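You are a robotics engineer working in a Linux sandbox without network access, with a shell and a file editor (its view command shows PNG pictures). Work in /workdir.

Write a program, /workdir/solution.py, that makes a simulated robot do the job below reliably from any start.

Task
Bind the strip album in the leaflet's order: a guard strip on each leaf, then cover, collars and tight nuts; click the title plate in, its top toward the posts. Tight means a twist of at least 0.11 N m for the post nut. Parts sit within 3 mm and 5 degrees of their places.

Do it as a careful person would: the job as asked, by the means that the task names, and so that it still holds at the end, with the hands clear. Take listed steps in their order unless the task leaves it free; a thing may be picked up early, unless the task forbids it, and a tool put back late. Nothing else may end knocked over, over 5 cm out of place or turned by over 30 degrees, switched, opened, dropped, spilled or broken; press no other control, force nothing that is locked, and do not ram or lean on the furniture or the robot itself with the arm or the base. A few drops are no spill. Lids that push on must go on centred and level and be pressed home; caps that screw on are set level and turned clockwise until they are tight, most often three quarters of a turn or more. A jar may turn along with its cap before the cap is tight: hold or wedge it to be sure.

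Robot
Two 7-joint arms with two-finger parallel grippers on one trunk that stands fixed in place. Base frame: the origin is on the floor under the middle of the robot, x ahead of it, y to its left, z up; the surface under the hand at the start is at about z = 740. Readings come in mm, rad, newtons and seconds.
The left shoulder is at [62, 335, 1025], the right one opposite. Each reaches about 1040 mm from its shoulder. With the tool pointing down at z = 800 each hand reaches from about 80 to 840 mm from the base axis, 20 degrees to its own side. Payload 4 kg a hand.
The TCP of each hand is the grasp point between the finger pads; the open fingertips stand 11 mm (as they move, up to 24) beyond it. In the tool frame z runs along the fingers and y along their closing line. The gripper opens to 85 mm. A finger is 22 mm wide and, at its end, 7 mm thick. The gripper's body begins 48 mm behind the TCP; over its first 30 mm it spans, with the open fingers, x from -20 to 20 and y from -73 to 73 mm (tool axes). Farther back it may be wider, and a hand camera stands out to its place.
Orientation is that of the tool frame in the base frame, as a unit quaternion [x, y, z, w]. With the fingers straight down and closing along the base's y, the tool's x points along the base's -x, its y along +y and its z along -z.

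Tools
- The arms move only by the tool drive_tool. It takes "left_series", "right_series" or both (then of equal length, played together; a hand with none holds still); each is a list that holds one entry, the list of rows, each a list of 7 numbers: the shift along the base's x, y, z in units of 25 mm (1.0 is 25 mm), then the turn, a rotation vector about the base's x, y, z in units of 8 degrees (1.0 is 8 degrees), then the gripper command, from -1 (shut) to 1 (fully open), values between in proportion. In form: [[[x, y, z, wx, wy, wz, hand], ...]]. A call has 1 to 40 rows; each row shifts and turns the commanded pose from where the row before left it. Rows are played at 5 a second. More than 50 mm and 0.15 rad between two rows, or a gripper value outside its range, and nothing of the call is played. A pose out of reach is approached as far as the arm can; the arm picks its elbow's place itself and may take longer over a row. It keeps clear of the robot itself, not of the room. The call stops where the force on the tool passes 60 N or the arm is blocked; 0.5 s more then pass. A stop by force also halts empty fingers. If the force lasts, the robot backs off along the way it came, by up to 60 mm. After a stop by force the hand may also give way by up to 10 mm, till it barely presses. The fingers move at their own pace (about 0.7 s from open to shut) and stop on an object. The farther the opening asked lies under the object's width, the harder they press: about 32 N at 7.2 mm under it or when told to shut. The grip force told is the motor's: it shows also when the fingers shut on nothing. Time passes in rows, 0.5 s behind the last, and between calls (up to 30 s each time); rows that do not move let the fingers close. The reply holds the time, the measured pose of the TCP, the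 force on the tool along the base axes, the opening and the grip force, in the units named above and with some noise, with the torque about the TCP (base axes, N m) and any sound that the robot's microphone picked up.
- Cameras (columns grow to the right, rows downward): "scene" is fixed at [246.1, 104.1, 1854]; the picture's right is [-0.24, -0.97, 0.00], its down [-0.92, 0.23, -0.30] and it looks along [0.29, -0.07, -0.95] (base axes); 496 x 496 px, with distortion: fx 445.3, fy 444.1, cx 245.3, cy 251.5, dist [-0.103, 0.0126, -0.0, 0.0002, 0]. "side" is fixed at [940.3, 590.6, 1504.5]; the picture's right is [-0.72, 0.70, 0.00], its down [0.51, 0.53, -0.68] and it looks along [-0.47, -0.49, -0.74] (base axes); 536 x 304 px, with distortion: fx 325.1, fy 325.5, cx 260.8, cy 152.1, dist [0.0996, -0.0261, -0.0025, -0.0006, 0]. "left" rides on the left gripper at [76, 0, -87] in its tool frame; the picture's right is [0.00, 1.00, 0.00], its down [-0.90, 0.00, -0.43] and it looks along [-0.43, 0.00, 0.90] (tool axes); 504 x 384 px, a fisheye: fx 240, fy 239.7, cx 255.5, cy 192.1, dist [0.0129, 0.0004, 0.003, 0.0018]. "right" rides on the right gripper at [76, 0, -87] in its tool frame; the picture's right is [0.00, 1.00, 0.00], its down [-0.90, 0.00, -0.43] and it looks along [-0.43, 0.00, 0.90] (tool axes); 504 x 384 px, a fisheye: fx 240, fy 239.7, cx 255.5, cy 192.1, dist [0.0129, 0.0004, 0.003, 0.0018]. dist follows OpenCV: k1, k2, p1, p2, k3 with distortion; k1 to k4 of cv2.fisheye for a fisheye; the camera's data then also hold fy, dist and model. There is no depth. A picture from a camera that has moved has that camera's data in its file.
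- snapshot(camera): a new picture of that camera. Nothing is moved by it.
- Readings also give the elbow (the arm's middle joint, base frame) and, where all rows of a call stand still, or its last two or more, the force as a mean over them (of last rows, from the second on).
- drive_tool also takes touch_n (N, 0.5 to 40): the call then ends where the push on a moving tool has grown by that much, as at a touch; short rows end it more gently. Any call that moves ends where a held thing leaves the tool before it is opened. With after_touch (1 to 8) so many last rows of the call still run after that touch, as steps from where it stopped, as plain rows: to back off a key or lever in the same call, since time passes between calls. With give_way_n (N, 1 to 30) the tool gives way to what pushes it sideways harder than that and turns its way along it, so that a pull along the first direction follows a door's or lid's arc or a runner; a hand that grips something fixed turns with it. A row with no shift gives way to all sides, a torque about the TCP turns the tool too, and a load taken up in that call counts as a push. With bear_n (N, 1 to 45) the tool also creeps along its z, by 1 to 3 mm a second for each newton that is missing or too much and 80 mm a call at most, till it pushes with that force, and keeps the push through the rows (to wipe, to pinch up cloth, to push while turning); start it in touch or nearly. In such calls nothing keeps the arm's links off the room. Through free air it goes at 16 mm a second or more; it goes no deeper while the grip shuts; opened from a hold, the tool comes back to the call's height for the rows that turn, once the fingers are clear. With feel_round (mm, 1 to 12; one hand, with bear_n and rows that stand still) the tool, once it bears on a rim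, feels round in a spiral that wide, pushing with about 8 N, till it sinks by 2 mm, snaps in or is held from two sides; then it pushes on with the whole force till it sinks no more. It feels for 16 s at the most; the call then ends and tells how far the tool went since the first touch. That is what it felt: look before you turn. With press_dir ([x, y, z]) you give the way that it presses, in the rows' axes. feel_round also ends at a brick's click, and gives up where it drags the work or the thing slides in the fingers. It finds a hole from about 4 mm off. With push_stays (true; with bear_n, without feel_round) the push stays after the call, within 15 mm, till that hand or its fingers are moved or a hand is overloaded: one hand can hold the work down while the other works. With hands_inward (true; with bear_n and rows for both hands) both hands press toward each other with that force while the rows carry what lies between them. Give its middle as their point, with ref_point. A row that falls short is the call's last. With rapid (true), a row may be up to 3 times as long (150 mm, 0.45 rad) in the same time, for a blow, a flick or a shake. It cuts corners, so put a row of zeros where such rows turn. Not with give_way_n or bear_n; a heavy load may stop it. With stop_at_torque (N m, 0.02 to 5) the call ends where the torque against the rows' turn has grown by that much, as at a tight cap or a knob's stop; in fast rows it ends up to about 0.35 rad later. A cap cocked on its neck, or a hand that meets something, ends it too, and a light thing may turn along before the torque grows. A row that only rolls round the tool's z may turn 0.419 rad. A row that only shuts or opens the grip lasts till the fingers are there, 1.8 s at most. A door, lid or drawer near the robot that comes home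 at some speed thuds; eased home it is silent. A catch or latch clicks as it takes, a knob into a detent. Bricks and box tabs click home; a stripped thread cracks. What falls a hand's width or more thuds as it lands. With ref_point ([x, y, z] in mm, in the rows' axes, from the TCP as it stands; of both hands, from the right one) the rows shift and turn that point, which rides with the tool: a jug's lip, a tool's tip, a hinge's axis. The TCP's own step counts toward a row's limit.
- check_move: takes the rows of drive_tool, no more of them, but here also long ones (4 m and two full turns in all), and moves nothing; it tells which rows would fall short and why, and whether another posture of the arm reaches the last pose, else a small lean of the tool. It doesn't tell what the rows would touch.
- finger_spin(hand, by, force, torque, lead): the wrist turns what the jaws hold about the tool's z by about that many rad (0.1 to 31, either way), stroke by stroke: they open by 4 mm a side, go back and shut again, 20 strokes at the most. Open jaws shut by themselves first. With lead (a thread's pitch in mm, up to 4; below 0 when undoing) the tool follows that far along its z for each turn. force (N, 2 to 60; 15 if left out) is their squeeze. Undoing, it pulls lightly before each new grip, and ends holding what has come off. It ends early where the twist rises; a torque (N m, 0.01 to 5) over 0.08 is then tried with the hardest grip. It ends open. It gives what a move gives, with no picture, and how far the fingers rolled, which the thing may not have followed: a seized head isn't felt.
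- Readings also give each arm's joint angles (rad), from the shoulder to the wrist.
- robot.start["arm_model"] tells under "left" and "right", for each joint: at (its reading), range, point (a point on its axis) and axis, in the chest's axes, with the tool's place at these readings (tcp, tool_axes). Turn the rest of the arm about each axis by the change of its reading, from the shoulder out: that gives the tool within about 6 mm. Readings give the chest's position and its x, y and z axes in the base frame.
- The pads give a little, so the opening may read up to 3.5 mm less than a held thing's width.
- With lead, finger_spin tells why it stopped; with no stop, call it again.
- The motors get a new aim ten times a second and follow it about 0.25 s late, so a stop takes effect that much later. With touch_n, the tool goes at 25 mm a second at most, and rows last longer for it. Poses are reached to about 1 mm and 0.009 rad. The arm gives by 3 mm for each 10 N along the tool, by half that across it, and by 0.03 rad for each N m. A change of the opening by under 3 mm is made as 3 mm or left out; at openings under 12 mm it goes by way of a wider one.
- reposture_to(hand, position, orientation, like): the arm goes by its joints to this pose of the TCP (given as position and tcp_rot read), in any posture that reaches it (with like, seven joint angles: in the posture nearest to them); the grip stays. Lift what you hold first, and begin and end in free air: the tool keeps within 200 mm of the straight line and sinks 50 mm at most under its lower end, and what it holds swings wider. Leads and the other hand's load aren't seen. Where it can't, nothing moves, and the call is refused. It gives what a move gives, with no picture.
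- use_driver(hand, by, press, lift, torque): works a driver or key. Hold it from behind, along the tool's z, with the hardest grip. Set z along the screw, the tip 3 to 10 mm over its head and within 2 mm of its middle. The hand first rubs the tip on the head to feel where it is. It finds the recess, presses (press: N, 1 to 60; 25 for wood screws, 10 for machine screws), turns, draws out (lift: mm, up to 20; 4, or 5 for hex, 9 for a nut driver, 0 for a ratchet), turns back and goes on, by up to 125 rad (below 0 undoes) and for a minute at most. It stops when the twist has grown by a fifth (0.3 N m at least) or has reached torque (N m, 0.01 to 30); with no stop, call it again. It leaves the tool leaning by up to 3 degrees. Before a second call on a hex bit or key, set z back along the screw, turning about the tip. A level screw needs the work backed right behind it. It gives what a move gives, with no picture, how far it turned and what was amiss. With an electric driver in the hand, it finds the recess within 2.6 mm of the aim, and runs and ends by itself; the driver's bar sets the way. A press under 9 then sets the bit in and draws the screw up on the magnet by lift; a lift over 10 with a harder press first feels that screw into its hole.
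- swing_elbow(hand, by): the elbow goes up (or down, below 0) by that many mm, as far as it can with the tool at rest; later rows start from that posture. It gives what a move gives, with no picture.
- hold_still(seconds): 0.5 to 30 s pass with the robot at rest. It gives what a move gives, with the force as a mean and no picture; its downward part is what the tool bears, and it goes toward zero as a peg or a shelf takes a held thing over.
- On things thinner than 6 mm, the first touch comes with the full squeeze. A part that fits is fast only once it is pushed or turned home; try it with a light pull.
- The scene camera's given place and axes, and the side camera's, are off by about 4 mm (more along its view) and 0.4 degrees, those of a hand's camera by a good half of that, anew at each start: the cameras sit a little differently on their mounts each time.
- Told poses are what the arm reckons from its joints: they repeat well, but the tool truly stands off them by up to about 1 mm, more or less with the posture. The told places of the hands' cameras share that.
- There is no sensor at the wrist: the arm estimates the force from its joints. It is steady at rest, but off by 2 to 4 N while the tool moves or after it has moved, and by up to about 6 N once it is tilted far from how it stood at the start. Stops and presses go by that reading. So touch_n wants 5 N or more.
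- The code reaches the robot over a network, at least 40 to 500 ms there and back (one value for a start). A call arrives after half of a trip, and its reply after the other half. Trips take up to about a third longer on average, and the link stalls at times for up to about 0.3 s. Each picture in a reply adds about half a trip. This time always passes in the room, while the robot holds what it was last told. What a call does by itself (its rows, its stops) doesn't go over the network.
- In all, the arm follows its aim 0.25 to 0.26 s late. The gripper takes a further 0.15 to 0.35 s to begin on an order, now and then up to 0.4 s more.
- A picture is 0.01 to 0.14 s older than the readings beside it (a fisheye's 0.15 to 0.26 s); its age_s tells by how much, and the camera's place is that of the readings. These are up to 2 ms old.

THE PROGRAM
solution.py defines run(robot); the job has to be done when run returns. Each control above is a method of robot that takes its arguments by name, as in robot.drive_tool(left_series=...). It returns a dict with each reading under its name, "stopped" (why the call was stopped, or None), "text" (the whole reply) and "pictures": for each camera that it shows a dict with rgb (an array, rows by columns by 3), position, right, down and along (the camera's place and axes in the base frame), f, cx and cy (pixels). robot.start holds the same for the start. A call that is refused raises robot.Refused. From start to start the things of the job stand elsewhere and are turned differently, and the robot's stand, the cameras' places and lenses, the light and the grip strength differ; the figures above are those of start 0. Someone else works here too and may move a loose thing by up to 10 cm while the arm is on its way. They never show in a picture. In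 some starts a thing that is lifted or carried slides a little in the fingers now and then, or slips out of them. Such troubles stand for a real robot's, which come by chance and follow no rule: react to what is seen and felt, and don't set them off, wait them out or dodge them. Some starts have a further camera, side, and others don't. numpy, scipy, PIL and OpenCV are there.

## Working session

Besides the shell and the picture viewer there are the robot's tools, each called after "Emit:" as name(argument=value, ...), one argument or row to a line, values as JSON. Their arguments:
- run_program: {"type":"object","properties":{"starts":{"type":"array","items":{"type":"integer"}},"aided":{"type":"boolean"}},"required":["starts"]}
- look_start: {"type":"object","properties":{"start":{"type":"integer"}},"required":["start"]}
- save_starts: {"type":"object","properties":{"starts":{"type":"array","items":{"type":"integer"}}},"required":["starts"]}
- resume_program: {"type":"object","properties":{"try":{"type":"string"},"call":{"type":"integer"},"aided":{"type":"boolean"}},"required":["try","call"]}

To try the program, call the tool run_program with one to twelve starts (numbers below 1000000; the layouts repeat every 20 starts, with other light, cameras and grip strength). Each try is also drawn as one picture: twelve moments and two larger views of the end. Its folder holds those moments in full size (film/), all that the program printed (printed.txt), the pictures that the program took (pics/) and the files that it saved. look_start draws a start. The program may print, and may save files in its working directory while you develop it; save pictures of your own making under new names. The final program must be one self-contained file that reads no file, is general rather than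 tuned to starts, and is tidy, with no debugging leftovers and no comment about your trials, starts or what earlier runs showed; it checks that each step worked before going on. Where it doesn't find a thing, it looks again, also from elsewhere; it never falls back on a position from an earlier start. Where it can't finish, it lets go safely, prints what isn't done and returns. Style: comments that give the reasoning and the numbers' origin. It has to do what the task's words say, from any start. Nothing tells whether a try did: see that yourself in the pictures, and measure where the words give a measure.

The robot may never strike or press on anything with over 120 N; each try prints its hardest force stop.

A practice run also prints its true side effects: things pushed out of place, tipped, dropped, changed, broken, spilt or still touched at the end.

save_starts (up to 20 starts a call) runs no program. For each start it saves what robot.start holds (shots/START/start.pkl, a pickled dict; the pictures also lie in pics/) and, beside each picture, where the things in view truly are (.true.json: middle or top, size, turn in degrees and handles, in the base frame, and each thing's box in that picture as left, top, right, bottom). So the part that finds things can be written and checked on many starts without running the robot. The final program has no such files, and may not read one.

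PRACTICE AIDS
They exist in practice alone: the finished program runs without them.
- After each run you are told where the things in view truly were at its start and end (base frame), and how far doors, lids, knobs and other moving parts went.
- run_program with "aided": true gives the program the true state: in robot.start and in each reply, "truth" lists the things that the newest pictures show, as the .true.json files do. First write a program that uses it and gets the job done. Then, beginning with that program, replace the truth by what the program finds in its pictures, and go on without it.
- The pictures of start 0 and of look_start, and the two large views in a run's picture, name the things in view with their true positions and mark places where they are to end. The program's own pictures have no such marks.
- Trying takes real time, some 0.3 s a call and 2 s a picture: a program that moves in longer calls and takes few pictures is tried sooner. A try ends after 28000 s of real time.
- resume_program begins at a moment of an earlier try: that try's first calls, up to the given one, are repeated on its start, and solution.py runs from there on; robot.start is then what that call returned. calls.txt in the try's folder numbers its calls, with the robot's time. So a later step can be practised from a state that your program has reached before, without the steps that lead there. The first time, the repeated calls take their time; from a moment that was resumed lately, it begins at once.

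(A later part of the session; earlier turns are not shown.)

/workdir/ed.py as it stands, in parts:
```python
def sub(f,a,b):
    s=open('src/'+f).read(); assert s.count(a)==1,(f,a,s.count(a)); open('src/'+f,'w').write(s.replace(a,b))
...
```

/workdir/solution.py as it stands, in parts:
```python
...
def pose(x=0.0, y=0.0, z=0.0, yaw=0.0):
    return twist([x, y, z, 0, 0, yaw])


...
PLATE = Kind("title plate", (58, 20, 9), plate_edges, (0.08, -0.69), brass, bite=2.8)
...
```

```bash
cd /workdir && diff -r src_050 src; cat build.sh; cat src/d_parts.py
```

```text
diff -r src_050/a_geo.py src/a_geo.py
60a61,64
> def roll_of(t):
>     return np.degrees(np.arcsin(np.clip(t[2, 1], -1, 1)))
> 
> 
diff -r src_050/d_sight.py src/d_sight.py
200,201c200,201
< def measure_on_rim(view, kind, guess, levels):
<     """A round part within 30 mm of a guess that stands on its rim, as a level pose with x along its axis.
---
> def measure_on_edge(view, kind, guess, levels):
>     """A narrow part within 30 mm of a guess that stands on its edge, as a level pose with x out of its face.
204,205c204,209
<     model = partial(wheel_edges, radius, half)
<     for z, tone in itertools.product(levels, [brass, gleam] if kind is NUT else [kind.tone]):
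---
>     section = rectangle(half, -kind.length / 2, kind.length / 2, radius, -1)
>     if kind.round:
>         model, pitches, sigma = partial(wheel_edges, radius, half), [90], [0.3, 3, 3, 15, 0, 0]
>     else:
>         model, pitches, sigma = partial(outline, section, kind.width), (0, 18, -18) if kind.long else [0], [3, 3, 0.3, 0, 0, 5]
>     for z, tone in itertools.product(levels, [brass, gleam] if kind.tone is brass else [kind.tone]):
207,211c211,216
<         scores = score_map(view, rectangle(half, -radius, radius, radius), flat, (30, 30), range(0, 180, 10), 1.5, tone)
<         rough = peak(*scores, flat, 1.5)[1] @ twist([0, 0, radius, 0, 90, 0])
<         wheel = fit([shaded], model, rough, [0.3, 3, 3, 15, 0, 0], (5, 4, 3, 3)).pose
<         silhouette = apply(wheel, model(apply(inv(wheel), view.pose[:3, 3]))[:, POINT])
<         finds.append(Fit(levelled(wheel, z), overlap(shaded, silhouette), len(silhouette)))
---
>         scores = score_map(view, section, flat, (30, 30), np.arange(0, 180, min(10, 210 / kind.length)), 1.5, tone)
>         for pitch in pitches:
>             rough = peak(*scores, flat, 1.5)[1] @ twist([0, 0, radius, 0, pitch, 0])
>             where = fit([shaded], model, rough, sigma, (5, 4, 3, 3)).pose
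>             silhouette = apply(where, model(apply(inv(where), view.pose[:3, 3]))[:, POINT])
>             finds.append(Fit(levelled(where, z), overlap(shaded, silhouette), len(silhouette)))
diff -r src_050/e_arm.py src/e_arm.py
120c120
<             pieces = int(np.linalg.norm(row[:3]) / 1.95) + 1
---
>             pieces = int(max(np.linalg.norm(row[:3]) / 1.95, (tilt_of(where) > 1) * np.linalg.norm(row[3:]) / 1.05)) + 1
diff -r src_050/g_bench.py src/g_bench.py
206c206
<         roll = np.degrees(np.arcsin(where[2, 1]))
---
>         roll = roll_of(where)
303a304,306
>             # The floor keeps a finger off the low edge of a strip that leans by more than 22 degrees.
>             if kind is STRIP and abs(roll_of(found.pose)) > 22 and found.pose[2, 3] < min(self.levels(kind, found.pose)) + 11:
>                 self.topple(kind, found.pose @ pose(0, 0, kind.height / 2, 90))
338,341c341,343
<             wheel = self.on_rim(kind, guess) if kind.round else None
<             if wheel is not None:
<                 self.topple(kind, wheel)
<                 raise Trouble(f"the {kind.name} had to be laid flat first")
---
>             standing = self.on_edge(kind, guess) if kind in (STRIP, PLATE, COLLAR, NUT) else None
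>             if standing is not None:
>                 self.topple(kind, standing)
369c371
<         steep = found.pose[2, 1] > np.sin(np.radians(35)) and outside(found.pose[:3, 3], album.pose, BOARD.size[:2]) < 0
---
>         steep = roll_of(found.pose) > 35 and outside(found.pose[:3, 3], album.pose, BOARD.size[:2]) < 0
391,393c393,395
<     def on_rim(self, kind, guess):
<         """Looks from straight above whether a round part has fallen on its rim, and then gives its pose.
<         Its overlap is 0.7 to 0.9 then; the album's own fittings may reach that too."""
---
>     def on_edge(self, kind, guess):
>         """Looks from straight above whether a narrow part has fallen on its edge, and then gives its pose.
>         Its overlap is 0.7 to 0.9 then; the album's own fittings may reach that too, and long edges come close."""
395c397,398
<         self.travel(arm, self.in_front(pose(*guess[:2, 3], CLEAR, arm.easy_yaw(guess)) @ pose(70)), gap=85)
---
>         yaw = arm.easy_yaw(guess) if kind.round else yaw_of(min((guess, guess @ FLIP), key=arm.strain))
>         self.travel(arm, self.in_front(pose(*guess[:2, 3], CLEAR, yaw) @ pose(70)), gap=85)
397,399c400,401
<         wheel = measure_on_rim(view, kind, guess, levels)
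<         note("  wheel", fmt(wheel.pose), round(wheel.support, 2))  # DEV
<         on_album = on_level(view, kind, wheel.pose, TABLE + SHOULDER)[:3, 3]
---
>         found = measure_on_edge(view, kind, guess, levels)
>         on_album = on_level(view, kind, found.pose, TABLE + SHOULDER)[:3, 3]
401,405c403,410
<         return None if fitting or wheel.support < max(0.6, measure(view, kind, guess, levels).support) else wheel.pose
< 
<     def topple(self, kind, wheel):
<         """Lays a part flat that stands on its rim. Bearing on its top with 4 N, the shut fingertips slide it
<         toward the roomier side. Then they push it over from behind, rising as they go so that it cannot slide."""
---
>         flat = max(measure(view, kind, near, levels).support for near in (guess, found.pose @ pose(yaw=90)))
>         note("  wheel", fmt(found.pose), round(found.support, 2), round(flat, 2))  # DEV
>         return None if fitting or found.support < max(0.6 if kind.round else 0.7, flat) else found.pose
> 
>     def topple(self, kind, where):
>         """Lays a part flat that stands on its edge with x out of its face, after which the step begins anew.
>         Bearing on its top with 4 N, the shut fingertips slide it toward the roomier side, or off what it leans on.
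>         Then they push it over from behind, rising as they go so that it cannot slide."""
407c412
<             return min(room_around(hand, 0, self.obstacles()), 3) - apart(hand, wheel) / 10 - (arm.strain(hand) / 140) ** 6
---
>             return min(room_around(hand, 0, self.obstacles()), 3) - apart(hand, where) / 10 - (arm.strain(hand) / 140) ** 6
412,417c417,422
<         self.forget(kind, wheel)
<         arm, levels = self.nearest_arm(wheel), self.levels(kind, wheel)
<         feet = np.array([at_height(t, min(levels)) for t in (wheel, wheel @ FLIP)])
<         lack = sum(self.crowding(kind, feet @ pose(x)).mean(1) for x in (20, 40))
<         foot = feet[np.argmin(lack + 0.01 * self.overhang(feet @ pose(40)))]
<         self.lying.insert(0, (kind, foot @ pose(35)))
---
>         self.forget(kind, where)
>         arm, levels, sides = self.nearest_arm(where), self.levels(kind, where), np.array([where, where @ FLIP])
>         feet = np.array([levelled(side, min(levels)) for side in sides])
>         lack = sum(self.crowding(kind, feet @ pose(x, 0, 0, 90)).mean(1) for x in (20, 40))
>         foot = feet[np.argmin(lack + 0.01 * self.overhang(feet @ pose(40)) + sides[:, 2, 0])]
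>         self.lying.insert(0, (kind, foot @ pose(35, 0, 0, 90)))
418a424
>         note("  topple", fmt(where), fmt(foot), x, yaw)  # DEV
423a430
>         raise Trouble(f"the {kind.name} had to be laid flat first")
#!/bin/bash
cd /workdir
if [ "$1" = final ]; then cat src/[a-y]_*.py | grep -v '# DEV$' > solution.py; else cat src/[a-y]_*.py src/z_dev.py > solution.py; fi
python -c "import ast;ast.parse(open('solution.py').read())" && wc -l solution.py


# ---------------------------------------------------------------- the parts
# A part's frame has its origin under its middle, x along it and y toward the posts' side.
# Outlines are drawn 0.2 mm inside the nominal size because the edges are eased.

# The frame printed on a leaf's face, and the recess in the cover's.
PRINT, RECESS = rectangle(55.3, -22.0, 3.4, 6, -1), rectangle(29.6, -19.5, 1.6, 7)


def leaf_edges(eye):
    body = outline(rectangle(71.8, -27.8, 10.3, 6), 6, eye)
    hinge = outline(rectangle(71.8, 12.5, 27.8, 2), 2, eye)
    return np.vstack([body[body[:, 4] < 0.5], hinge[hinge[:, 4] > -0.5], PRINT] + [bore(x, y, 2, 2, eye) for x, y in POSTS])


def leaf_back_edges(eye):
    rim = rectangle(71.8, -27.8, 27.8, 6)
    hinge = rim[:, 1] > 10.3
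    return np.vstack([outline(rim[~hinge], 6, eye), outline(rim[hinge], 2, eye)] + [bore(x, y, 6, 2, eye) for x, y in POSTS])


def strip_edges(eye):
    return np.vstack([outline(rectangle(71.9, -7.4, 7.4, 4, -1), 0, eye)]
                     + [bore(x, 0, 4, 0, eye, 1) for x, _ in POSTS])


def cover_back_edges(eye):
    return np.vstack([outline(rectangle(74.8, -28.8, 28.8, 7), 7, eye)] + [bore(x, y, 7, 7, eye) for x, y in POSTS])


def cover_edges(eye):
    return np.vstack([cover_back_edges(eye), RECESS])


def board_outline(eye):
    return outline(rectangle(74.8, -29.8, 29.8, 7.7, 1), 7.4, eye)


def post_edges(eye, foot):
    """Both posts above a height. The tip is chamfered over its last 1.2 mm."""
    edges = []
    for x, y in POSTS:
        tip = ring(x, y, POST_TOP - 1.2, POST_R, 0, 12)
        slant = facing(tip, eye)
        edges += [flanks(x, y, foot, POST_TOP - 1, POST_R, eye), tip[(slant < 0.02) & (slant > -1)]]
    return np.vstack(edges)


def board_edges(eye):
    return np.vstack([board_outline(eye), post_edges(eye, 20)])


def plate_edges(eye):
    return outline(rectangle(28.8, -9.7, 9.7, 9), 8.7, eye)


def collar_edges(eye):
    return np.vstack([outline(ring(0, 0, 6, 8.9, 0, 36), 6, eye), ring(0, 0, 6, HOLE_R, 0, 12)])


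def nut_edges(eye):
    return outline(ring(0, 0, 8, 10.5, -1, 40), 7.8, eye)


def wheel_edges(radius, half, eye):
    """The silhouette of a disc that is seen nearly edge on. Its frame is at its centre."""
    edges = [flanks(0, 0, -half, half, radius, eye)]
    for side in (1, -1):
        rim = ring(0, 0, side * half, radius, 0, 32)
        rim = rim[(facing(rim, eye) > 0) != (side * eye[2] > half)]
        rim[:, OUT] += side * UP
        edges.append(rim)
    return np.vstack(edges) - np.eye(10)[SHADE]


class Kind:
    """A kind of part: its size, its edge model, its chroma less that of the wood, the tone in
    which it stands out, the height of what it is laid out on, and its bite: how far above its
    underside the fingertips end in a grip. Grips are as deep as rack and seat allow, up to
    10.5 mm, so that a part which slides in the fingers is still held."""

    def __init__(self, name, size, edges, colour, tone=None, base=RAIL, bite=-8.5):
        self.name, self.size, self.edges, self.base, self.bite = name, size, edges, base, bite
        self.colour, self.tone = np.array(colour), tone or toward(colour)
        self.length, self.width, self.height = size
        self.round, self.long = self.length == self.width, self.length > 100
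        # Glare turns a flat face of brass or of a warm colour white.
        self.tones = [self.tone, white] if colour[1] < -0.2 and not self.round else [self.tone]
        if self.round:
            self.contour = ring(0, 0, 0.6 * self.height, self.width / 2 + 0.4, 0, 32)
        else:
            self.contour = rectangle(self.length / 2, -self.width / 2, self.width / 2, self.height - 1)

    def dip(self, where):
        """How far a tilted part's lowest corner is below its middle."""
        return np.abs(where[2, :2]) @ self.size[:2] / 2

    def turns(self, span, step):
        """Turns up to span either way, so close that the part's ends move by 1.5 steps between them."""
        return [0] if self.round else np.linspace(-span, span, 2 * int(span * self.length / (170 * step) + 1) + 1)


MAROON = (0.4, 0.33)
BOARD = Kind("back board", (150, 60, 8), board_edges, MAROON, base=0, bite=0.3)
# In the leaflet's order, from the bottom up. BODY is the width of a leaf without its hinge.
LEAVES = [Kind(name + " leaf", (144, 56, 6), leaf_edges, colour) for name, colour in (
    ("yellow", (0.01, -0.57)), ("blue", (-0.51, 0.64)), ("red", (0.62, 0.2)),
    ("green", (-0.6, -0.11)), ("orange", (0.29, -0.31)), ("purple", (0.1, 0.75)))]
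BODY = 38.5
STRIP = Kind("guard strip", (144, 15, 4), strip_edges, (-0.15, 0.2), white, bite=-6.5)
COVER = Kind("cover", (150, 58, 7), cover_edges, MAROON, bite=-3.5)
PLATE = Kind("title plate", (58, 20, 9), plate_edges, (0.08, -0.69), brass, bite=2.8)
COLLAR = Kind("collar", (18, 18, 6), collar_edges, (-0.12, 0.22), black, base=0, bite=0.0)
NUT = Kind("nut", (21, 21, 11), nut_edges, (0.1, -0.8), brass, base=0, bite=0.3)
HUES = {kind.name: hue for kind, hue in zip(LEAVES + [COVER], (45, 216, 3, 130, 25, 268, 348))}
# A part that fell on its face is a kind of its own, under the same name.
BACKS = {kind: Kind(kind.name, kind.size, edges, kind.colour, bite=kind.bite) for kind, edges in
         [(leaf, leaf_back_edges) for leaf in LEAVES] + [(COVER, cover_back_edges), (PLATE, plate_edges)]}
```

```bash
cd /workdir && cat > e_tmp.py <<'EOF'
from ed import *
sub('g_bench.py', "max(0.6 if kind.round else 0.7, flat)", "max(0.6 if kind.round else 0.66, flat)")
sub('g_bench.py', "self.lying.insert(0, (kind, foot @ pose(35, 0, 0, 90)))", "self.lying.insert(0, (kind, foot @ pose(50 if kind is PLATE else 35, 0, 0, 90)))")
EOF
python e_tmp.py && ./build.sh final && cp solution.py final_055.py && rm -rf src_055 && cp -r src src_055 && grep -n -i "DEV\|note(\|fmt(\|six(\|open(\|pickle\|truth\|trial\|start [0-9]" solution.py; python -m pyflakes solution.py 2>&1 | head; python -c "import solution; print('ok')"; sed -n 1,40p solution.py
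```

```text
1987 solution.py
python3.13: No module named pyflakes
ok
"""Binds the strip album: leaves and guard strips, cover, title plate, collars and nuts."""
import copy
import itertools
from collections import Counter, namedtuple
from contextlib import suppress
from functools import partial

import cv2
import numpy as np
from scipy.optimize import linear_sum_assignment
from scipy.spatial.transform import Rotation

# Lengths are in mm and angles in degrees. A pose is a 4 x 4 matrix in the base frame.
TABLE = 740.0
RAIL = 10.0
POSTS = ((-50.0, 20.0), (50.0, 20.0))
POST_R, SHOULDER, POST_TOP = 2.5, 57.5, 65.5
HOLE_R = 3.2
UP = np.array([0.0, 0.0, 1.0])


# ---------------------------------------------------------------- poses

def pose(x=0.0, y=0.0, z=0.0, yaw=0.0):
    return twist([x, y, z, 0, 0, yaw])


def twist(six):
    """The pose given by a shift and a rotation vector."""
    out = np.eye(4)
    out[:3, :3] = cv2.Rodrigues(np.radians(np.array(six[3:], float)))[0]
    out[:3, 3] = six[:3]
    return out


def untwist(t):
    return np.r_[t[:3, 3], Rotation.from_matrix(t[:3, :3]).as_rotvec(degrees=True)]


def inv(t):
```

```bash
cd /workdir && cat src/h_job.py | grep -v '# DEV$'
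```

```text
# ---------------------------------------------------------------- the job

def steps():
    """The leaflet's steps, each a kind of part with the seats that it may take on the board.
    A strip lies on the 2 mm hinge of its leaf and fills it up to the leaf's 6 mm."""
    for layer, leaf in enumerate(LEAVES):
        yield leaf, [pose(0, 0, 8 + 6 * layer)]
        yield STRIP, [pose(0, 20, 10 + 6 * layer)]
    yield COVER, [pose(0, 0, 44)]
    yield PLATE, [pose(0, -9, 47)]
    for kind, z in ((COLLAR, 51), (COLLAR, 51), (NUT, 58.7), (NUT, 58.7)):
        yield kind, [pose(*post, z) for post in POSTS]


# A stroke of the wrist stays 37 degrees short of its stops. The posts have a pitch of 0.8 mm, and
# a nut runs 4.8 mm down its thread before it bears on the collar: RUN is that in strokes.
STROKE = 276.0
LEAD = 0.8 * STROKE / 360
RUN = 4.8 / LEAD


def persist(times, action, *arguments):
    """Repeats an action till it works; the last trouble is passed on."""
    for _ in range(times - 1):
        try:
            return action(*arguments)
        except Trouble as trouble:
            print(f"Once more: {trouble}.")
    return action(*arguments)


class Job:
    """Puts the album together, step by step. seat is where the part of the present step was last put;
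    if that is a nut, strokes tells how far it has been turned since."""

    def __init__(self, robot):
        self.todo, self.album, self.seat, self.strokes = list(steps()), None, None, 0
        self.bench = Bench(robot, [BOARD] + [kind for kind, _ in self.todo])

    def run(self):
        self.prepare()
        while self.todo:
            kind, seats = self.todo[0]
            taken = [seat for other, seat in self.album.parts if other is kind and kind.round]
            persist(12, self.add, kind, [seat for seat in seats if all(apart(seat, t) > 1 for t in taken)])
            self.todo.pop(0)
            if kind is PLATE:
                # The racks are empty now, so no collar or nut is hidden under a leaf any more.
                persist(3, self.bench.survey)

    # -------- the board

    def prepare(self):
        bench = self.bench
        persist(4, self.find_board)
        bench.note_racks()
        for arm in sorted(bench.arms, key=lambda arm: apart(arm.pose, self.album.pose)):
            persist(4, self.calibrate, arm)
        for _ in range(3):
            if self.workable(self.album.pose, 4):
                break
            self.draw_board_near()

    def find_board(self):
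        """From afar the board and the cover look alike; close up, the posts and the recess tell them apart."""
        bench = self.bench
        doubtful = [where for kind, where in bench.survey() if kind is COVER]
        for slab in sorted(bench.known(BOARD) + bench.known(COVER), key=lambda where: abs(where[1, 3])) + doubtful:
            view = bench.view_of(slab, TABLE + 125)
            board, cover = (measure(view, kind, at_height(slab, TABLE + kind.base)) for kind in (BOARD, COVER))
            if board.support > max(FOUND, cover.support):
                bench.lying = [(COVER if k is BOARD else k, where) for k, where in bench.lying if where is not slab]
                self.album = bench.album = Album(levelled(board.pose, TABLE))
                bench.wanted[BOARD] = 0
                return
        raise Trouble("the back board is not to be seen")

    def calibrate(self, arm):
        """A camera sits up to 6 mm off its told place, and a hole allows 1.3. Views of the board from
        all sides give both the camera's mount and the board's pose: first by the outline alone, which
        cannot be mistaken from far off, then with the posts."""
        album, views = self.album, []
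        for above in sorted((album.pose @ pose(0, 0, 125, yaw) for yaw in range(0, 360, 90)), key=arm.winding):
            if arm.strain(above) < 150:
                self.bench.travel(arm, above, gap=85)
                views.append(arm.look())
        guess = levelled(measure(views[-1], BOARD, album.pose).pose, TABLE)
        rough = fit(views, board_outline, guess, [5, 5, 0.3, 0, 0, 5], (16, 12, 8, 5), [4, 4, 3, 0, 0, 0.3])
        for view in views:
            view.pose = view.pose @ rough.fix
        fine = max((fit(views, board_edges, where, [5, 5, 0.3, 0, 0, 5], (6, 5, 4, 3, 2, 1.5), [2, 2, 3, 0.3, 0.3, 0.3])
                    for where in (rough.pose, rough.pose @ FLIP)), key=lambda found: found.support)
        if fine.support < 0.5:
            album.pose = levelled((self.bench.look_around(BOARD, album.pose) + [album.pose])[0], TABLE)
            raise Trouble(f"the {arm.name} camera does not show the board clearly")
        arm.mount, album.pose = arm.mount @ rough.fix @ fine.fix, levelled(fine.pose, TABLE)

    def workable(self, board, spare):
        """Whether both arms reach over the board's middle, and at least one over each post."""
        def margins(x, y):
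            return [arm.margin(levelled(board @ pose(x, y), CLEAR)) for arm in self.bench.arms]

        return min(margins(0, 0) + margins(0, 20) + [max(margins(*post)) for post in POSTS]) > spare

    def draw_board_near(self):
        """Shifts the board by as little as it takes to have it within reach. Meanwhile it is a loose part."""
        bench = self.bench
        bench.album = None
        bench.lying.insert(0, (BOARD, self.album.pose))
        try:
            arm = bench.pick(BOARD, bench.arms, self.album.pose)
            bench.set_down(arm, lambda spot: self.workable(spot, 7))
        except Trouble as trouble:
            print(f"Shifting the board: {trouble}.")
            bench.recover()
        self.album.pose = levelled((bench.known(BOARD) + [self.album.pose])[0], TABLE)
        bench.forget(BOARD, self.album.pose)
        bench.album = self.album
        self.find_album()

    def find_album(self):
        """Looks for the album with an empty hand, where it was and then around there."""
        def guesses():
            yield last_seen
            for layer in self.bench.look_around(kind, last_seen):
                layer = min((layer, layer @ FLIP), key=lambda t: abs(wrap(yaw_of(t) - yaw_of(last_seen))))
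                yield levelled(layer @ inv(seat), TABLE)

        (kind, seat), last_seen = self.album.top(), self.album.pose
        for self.album.pose in guesses():
            if self.album.track(self.bench.view_of(self.album.pose, TABLE + 125)):
                return
        self.album.pose = last_seen
        raise Trouble("the album is not to be seen")

    # -------- one step

    def add(self, kind, seats):
        bench = self.bench
        # A part that left the fingers early may be in place all the same. A plate is always laid anew.
        if bench.recover() or self.seat is None or kind is PLATE or not self.in_place(kind):
            self.seat = None
            self.put_on(self.bring(kind, seats))
            if not self.in_place(kind):
                raise Trouble(f"the {kind.name} is not in its place")
        if kind is PLATE:
            self.click()
        bench.forget(kind, self.album.pose @ self.seat)
        if kind is NUT:
            self.tighten()
        bench.wanted[kind] -= 1
        self.album.parts.append((kind, self.seat))
        self.seat, bench.attempts = None, []

    def hand_at(self, arm, seat, height):
        """The hand's pose that has its load over a seat, at a height above the table."""
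        return at_height(self.album.pose @ seat, TABLE + height) @ inv(arm.held)

    def bring(self, kind, seats):
        """Fetches a part, chooses its seat, and measures it and the album in one picture. Gives the arm."""
        def margin(arm, seat):
            return arm.margin(levelled(album.pose @ seat, CLEAR))

        def drawback(side):
            out_of_bounds = max(0.0, -arm.margin(side)) + apart(side, bench.in_front(side))
            return np.linalg.norm(side[:3, 3] - arm.shoulder) + 4 * bench.overhang(side) + 50 * out_of_bounds

        bench, album = self.bench, self.album
        takers = [arm for arm in bench.arms if any(margin(arm, seat) > 0 for seat in seats)]
        arm = bench.fetch(kind, takers, album.pose @ seats[0])
        seat = max(seats, key=lambda seat: margin(arm, seat))
        if kind.round:
            # Closing along the spine keeps the fingers off the title plate.
            seat = min((seat @ pose(yaw=yaw) for yaw in (90, -90)), key=lambda s: arm.strain(album.pose @ s))
        # The load waits over the table beside its seat, so that the camera sees the posts past it.
        above = self.hand_at(arm, seat, POST_TOP + 12)
        if kind.long:
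            sides = [pose(*(y - seat[1, 3]) * album.pose[:3, 1]) @ above for y in (-85, 105)]
            bench.travel(arm, min(sides, key=drawback))
        else:
            bench.travel(arm, above @ pose(30))
        if not album.track(arm.look_at_load(), by_posts=kind is not PLATE):
            bench.set_down(arm)
            self.find_album()
            raise Trouble("the album was not where it had been")
        self.seat, self.strokes = seat, 0
        return arm

    def put_on(self, arm):
        kind, seat = arm.load, self.seat
        if kind is NUT:
            seat = seat @ pose(yaw=STROKE / 2 - arm.winding(self.album.pose @ seat))
        hand_at = partial(self.hand_at, arm, seat)
        entry = self.album.height() if kind is PLATE else POST_TOP
        arm.go(hand_at(POST_TOP + 12), hand_at(entry + 5), step=20)
        view = arm.look_at_load()
        if kind is PLATE:
            self.album.track(view, by_posts=False)
        arm.go(hand_at(entry + 2.5))
        if kind is PLATE:
            self.lay_in(arm, hand_at(seat[2, 3]))
        elif kind is NUT:
            self.start_nut(arm)
        else:
            self.enter(arm, hand_at)
            self.slide_down(arm, hand_at(seat[2, 3]))
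        self.bench.release(arm)

    def enter(self, arm, hand_at):
        """Lowers a part over the posts' tips, where a hole has 1.3 mm of play. A part caught at one end
        swings between the pads before the wrist feels anything, so the entry is checked by eye."""
        arm.push(hand_at(60), step=2)
        for radius in (1.2, 1.8, None):
            arm.look_at_load()
            part = arm.pose @ arm.held
            if part[2, 3] + 50 * abs(part[2, 0]) < TABLE + 63:
                return
            if radius is None or tilt_of(part) > 3:
                raise Trouble(f"the {arm.load.name} caught on a post")
            arm.push(hand_at(POST_TOP + 1))
            arm.wriggle(POST_TOP + 1 - 60, radius)

    def slide_down(self, arm, home):
        """Works a part past the shoulder below the posts' threads, where the play is 0.7 mm. The
        fingertips stay 1.5 mm above the stack; a part that they reach under slides down the rest."""
        end = max(home[2, 3], TABLE + self.album.height() + 1.5 + reach(arm.gap))
        for radius in (0.8, 1.1, 1.4, 1.7, 2.0):
            arm.wriggle(5, radius)
            if arm.feel(at_height(arm.aim, end), step=3) < 2.2:
                return
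            arm.ease()
        raise Trouble(f"the {arm.load.name} sticks on the posts")

    def lay_in(self, arm, home):
        """The plate sinks into its recess till the catches stop it, and the hand then stays up to 2.4 mm
        above home; on the rim it stays 3.9 mm or more."""
        for radius in (0.8, 1.3, 1.8, None):
            if arm.feel(pose(z=-9) @ home, force=6, step=1) < 9 + 3.2:
                return
            if radius:
                arm.wriggle(5, radius)
                arm.ease()
        raise Trouble("the title plate stays on the rim of its recess")

    def start_nut(self, arm):
        """Sets a nut on its post and gives it one stroke about its own axis, under a push of 4 N."""
        arm.feel(pose(z=-14) @ arm.aim, force=6, step=1)
        arm.wriggle(3, 0.7)
        nut = arm.aim @ arm.held
        arm.push(*(nut @ pose(yaw=-yaw) @ inv(arm.held) for yaw in np.linspace(0, STROKE, 13)[1:]))
        arm.push(pose(z=2.4) @ arm.aim)
        self.strokes = 1

    def in_place(self, kind):
        """Whether one of three looks shows a part on its seat, or a nut not yet run down on its post."""
        allowed = 10 if kind is NUT and self.strokes < RUN else 3
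        views = (self.bench.view_of(self.album.pose @ self.seat @ pose(0, y)) for y in (0, -50, 50))
        return any(self.lies_flat(view, kind) if kind.long else self.rise(view, kind) < allowed for view in views)

    def lies_flat(self, view, kind):
        """Leaves that follow each other are 100 degrees of hue apart, so the hue tells the new one from the one below."""
        if kind in LEAVES and hue_error(view, kind, self.album.pose @ self.seat) > 50:
            return False
        return self.album.track(view, (kind, self.seat))

    def rise(self, view, kind):
        """How far a small part stands above its seat. That shows as parallax against the album, since its
        post or its recess keeps it from moving sideways."""
        view.blockers = [(self.album.pose @ self.seat, np.add(kind.size, (0, 0, 5)))]
        if not self.album.track(view, by_posts=kind is not PLATE):
            self.find_album()
            return np.inf
        view.blockers, home = [], self.album.pose @ self.seat
        found = match(view, kind, (home @ pose(z=z) for z in (0, 3, 6)), [0.3, 0.3, 4, 0, 0, 0 if kind.round else 1])
        return found.pose[2, 3] - home[2, 3] if found.support > 0.5 and apart(found.pose, home) < 2.5 else np.inf

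    def click(self):
        """Presses the plate with shut fingertips. Its catches take at 22 N; the arm yields 1 mm for each 1.2 N.
        A plate that bears nearly twice that force at its full depth is in, even if the click went unheard."""
        plate = self.album.pose @ self.seat
        top = plate @ pose(z=PLATE.height + reach(0))
        arm = self.bench.nearest_arm(top)
        if self.bench.title_lead(arm, plate) < -0.17:
            raise Trouble("the title is upside down")
        top, arm.heard = max((top, top @ FLIP), key=lambda t: t[:3, 1] @ arm.pose[:3, 1]), ""
        for force in (30, 40):
            self.bench.travel(arm, pose(z=7) @ top, gap=0)
            proud = arm.feel(pose(z=-force) @ top, force=force, step=1.3) - force
            if "snap" in arm.heard or "click" in arm.heard:
                return
        if abs(proud) > 1.5:
            raise Trouble("the title plate did not click")

    def tighten(self):
        """A nut is tight when it has had its whole run and then stands up to a quarter stroke with the hardest
        grip. Either the pads slip on it, at 0.13 N m or more, or the album turns along, at about 0.2 N m."""
        for _ in range(20):
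            before = yaw_of(self.album.pose)
            sunk, down = self.screw(), self.in_place(NUT)
            if sunk > 2.6 or wrap(before - yaw_of(self.album.pose)) > 8:
                if not down:
                    raise Trouble("the nut is not down on its collar")
                return
        raise Trouble("the nut does not get tight")

    def screw(self):
        """Turns a nut in strokes of the wrist to a quarter stroke past its run, or by one more quarter. The first
        strokes are light and let it centre itself in the hand. Tells how far the pads sank in the last quarter."""
        def hand():
            return home @ pose(z=max(0.0, RUN - self.strokes) * LEAD)

        nut = self.album.pose @ self.seat
        arm = self.bench.nearest_arm(nut)
        home = pose(*apply(nut, (1.5 + reach(NUT.width)) * UP), arm.easy_yaw(nut) + STROKE / 2)
        self.bench.travel(arm, hand() @ pose(z=15), gap=30)
        if arm.feel(hand()) > 3:
            raise Trouble("the fingers do not pass the nut")
        while self.strokes < RUN - 2:
            self.light_stroke(arm, hand())
        while True:
            sunk = self.hard_stroke(arm, hand())
            if self.strokes > RUN + 0.25:
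                return sunk

    def light_stroke(self, arm, hand):
        arm.go(hand)
        arm.jaws(NUT.width - 3.5)
        arm.push(hand @ pose(z=-3), hand @ pose(0, 0, -3, -STROKE), hand @ pose(0, 0, -LEAD, -STROKE))
        arm.jaws(30)
        self.strokes += 1

    def hard_stroke(self, arm, hand):
        """Turns a nut with the hardest grip while bearing on it with 10 N, which holds the album against the
        table. Pads that slip round the nut slip down it too: the hand then sinks 3 to 4 mm in a quarter
        of the stroke, against 0.15 with the thread, and has to grip anew."""
        arm.go(hand)
        arm.jaws(0)
        if abs(arm.gap - NUT.width) > 4:
            arm.jaws(30)
            raise Trouble("the fingers did not close on the nut")
        arm.push(hand @ pose(z=-7))
        for quarter in range(1, 5):
            level = arm.pose[2, 3]
            arm.push(hand @ pose(0, 0, -7, -STROKE * quarter / 4))
            self.strokes, sunk = self.strokes + 0.25, level - arm.pose[2, 3]
            if sunk > 1.5 or self.strokes > RUN + 0.25:
                break
        arm.ease()
        arm.jaws(30)
        return sunk

    def leave(self):
        """Sets down what is still held, if need be right below the hand, and takes the hands away."""
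        def clear(arm):
            if arm.load:
                self.bench.lower(arm, at_height(arm.aim, TABLE + reach(arm.gap)))
            self.bench.park(arm)

        for action in (self.bench.recover, *(partial(clear, arm) for arm in self.bench.arms)):
            try:
                persist(3, action)
            except Trouble as trouble:
                print(f"While clearing away: {trouble}.")


def run(robot):
    job = Job(robot)
    try:
        job.run()
        print("The album is bound, the title plate is clicked in and both nuts are tight.")
    except (Trouble, robot.Refused, ValueError, cv2.error) as trouble:
        print(f"Stopped: {trouble}. Not done: {', '.join(kind.name for kind, _ in job.todo)}.")
    job.leave()
```

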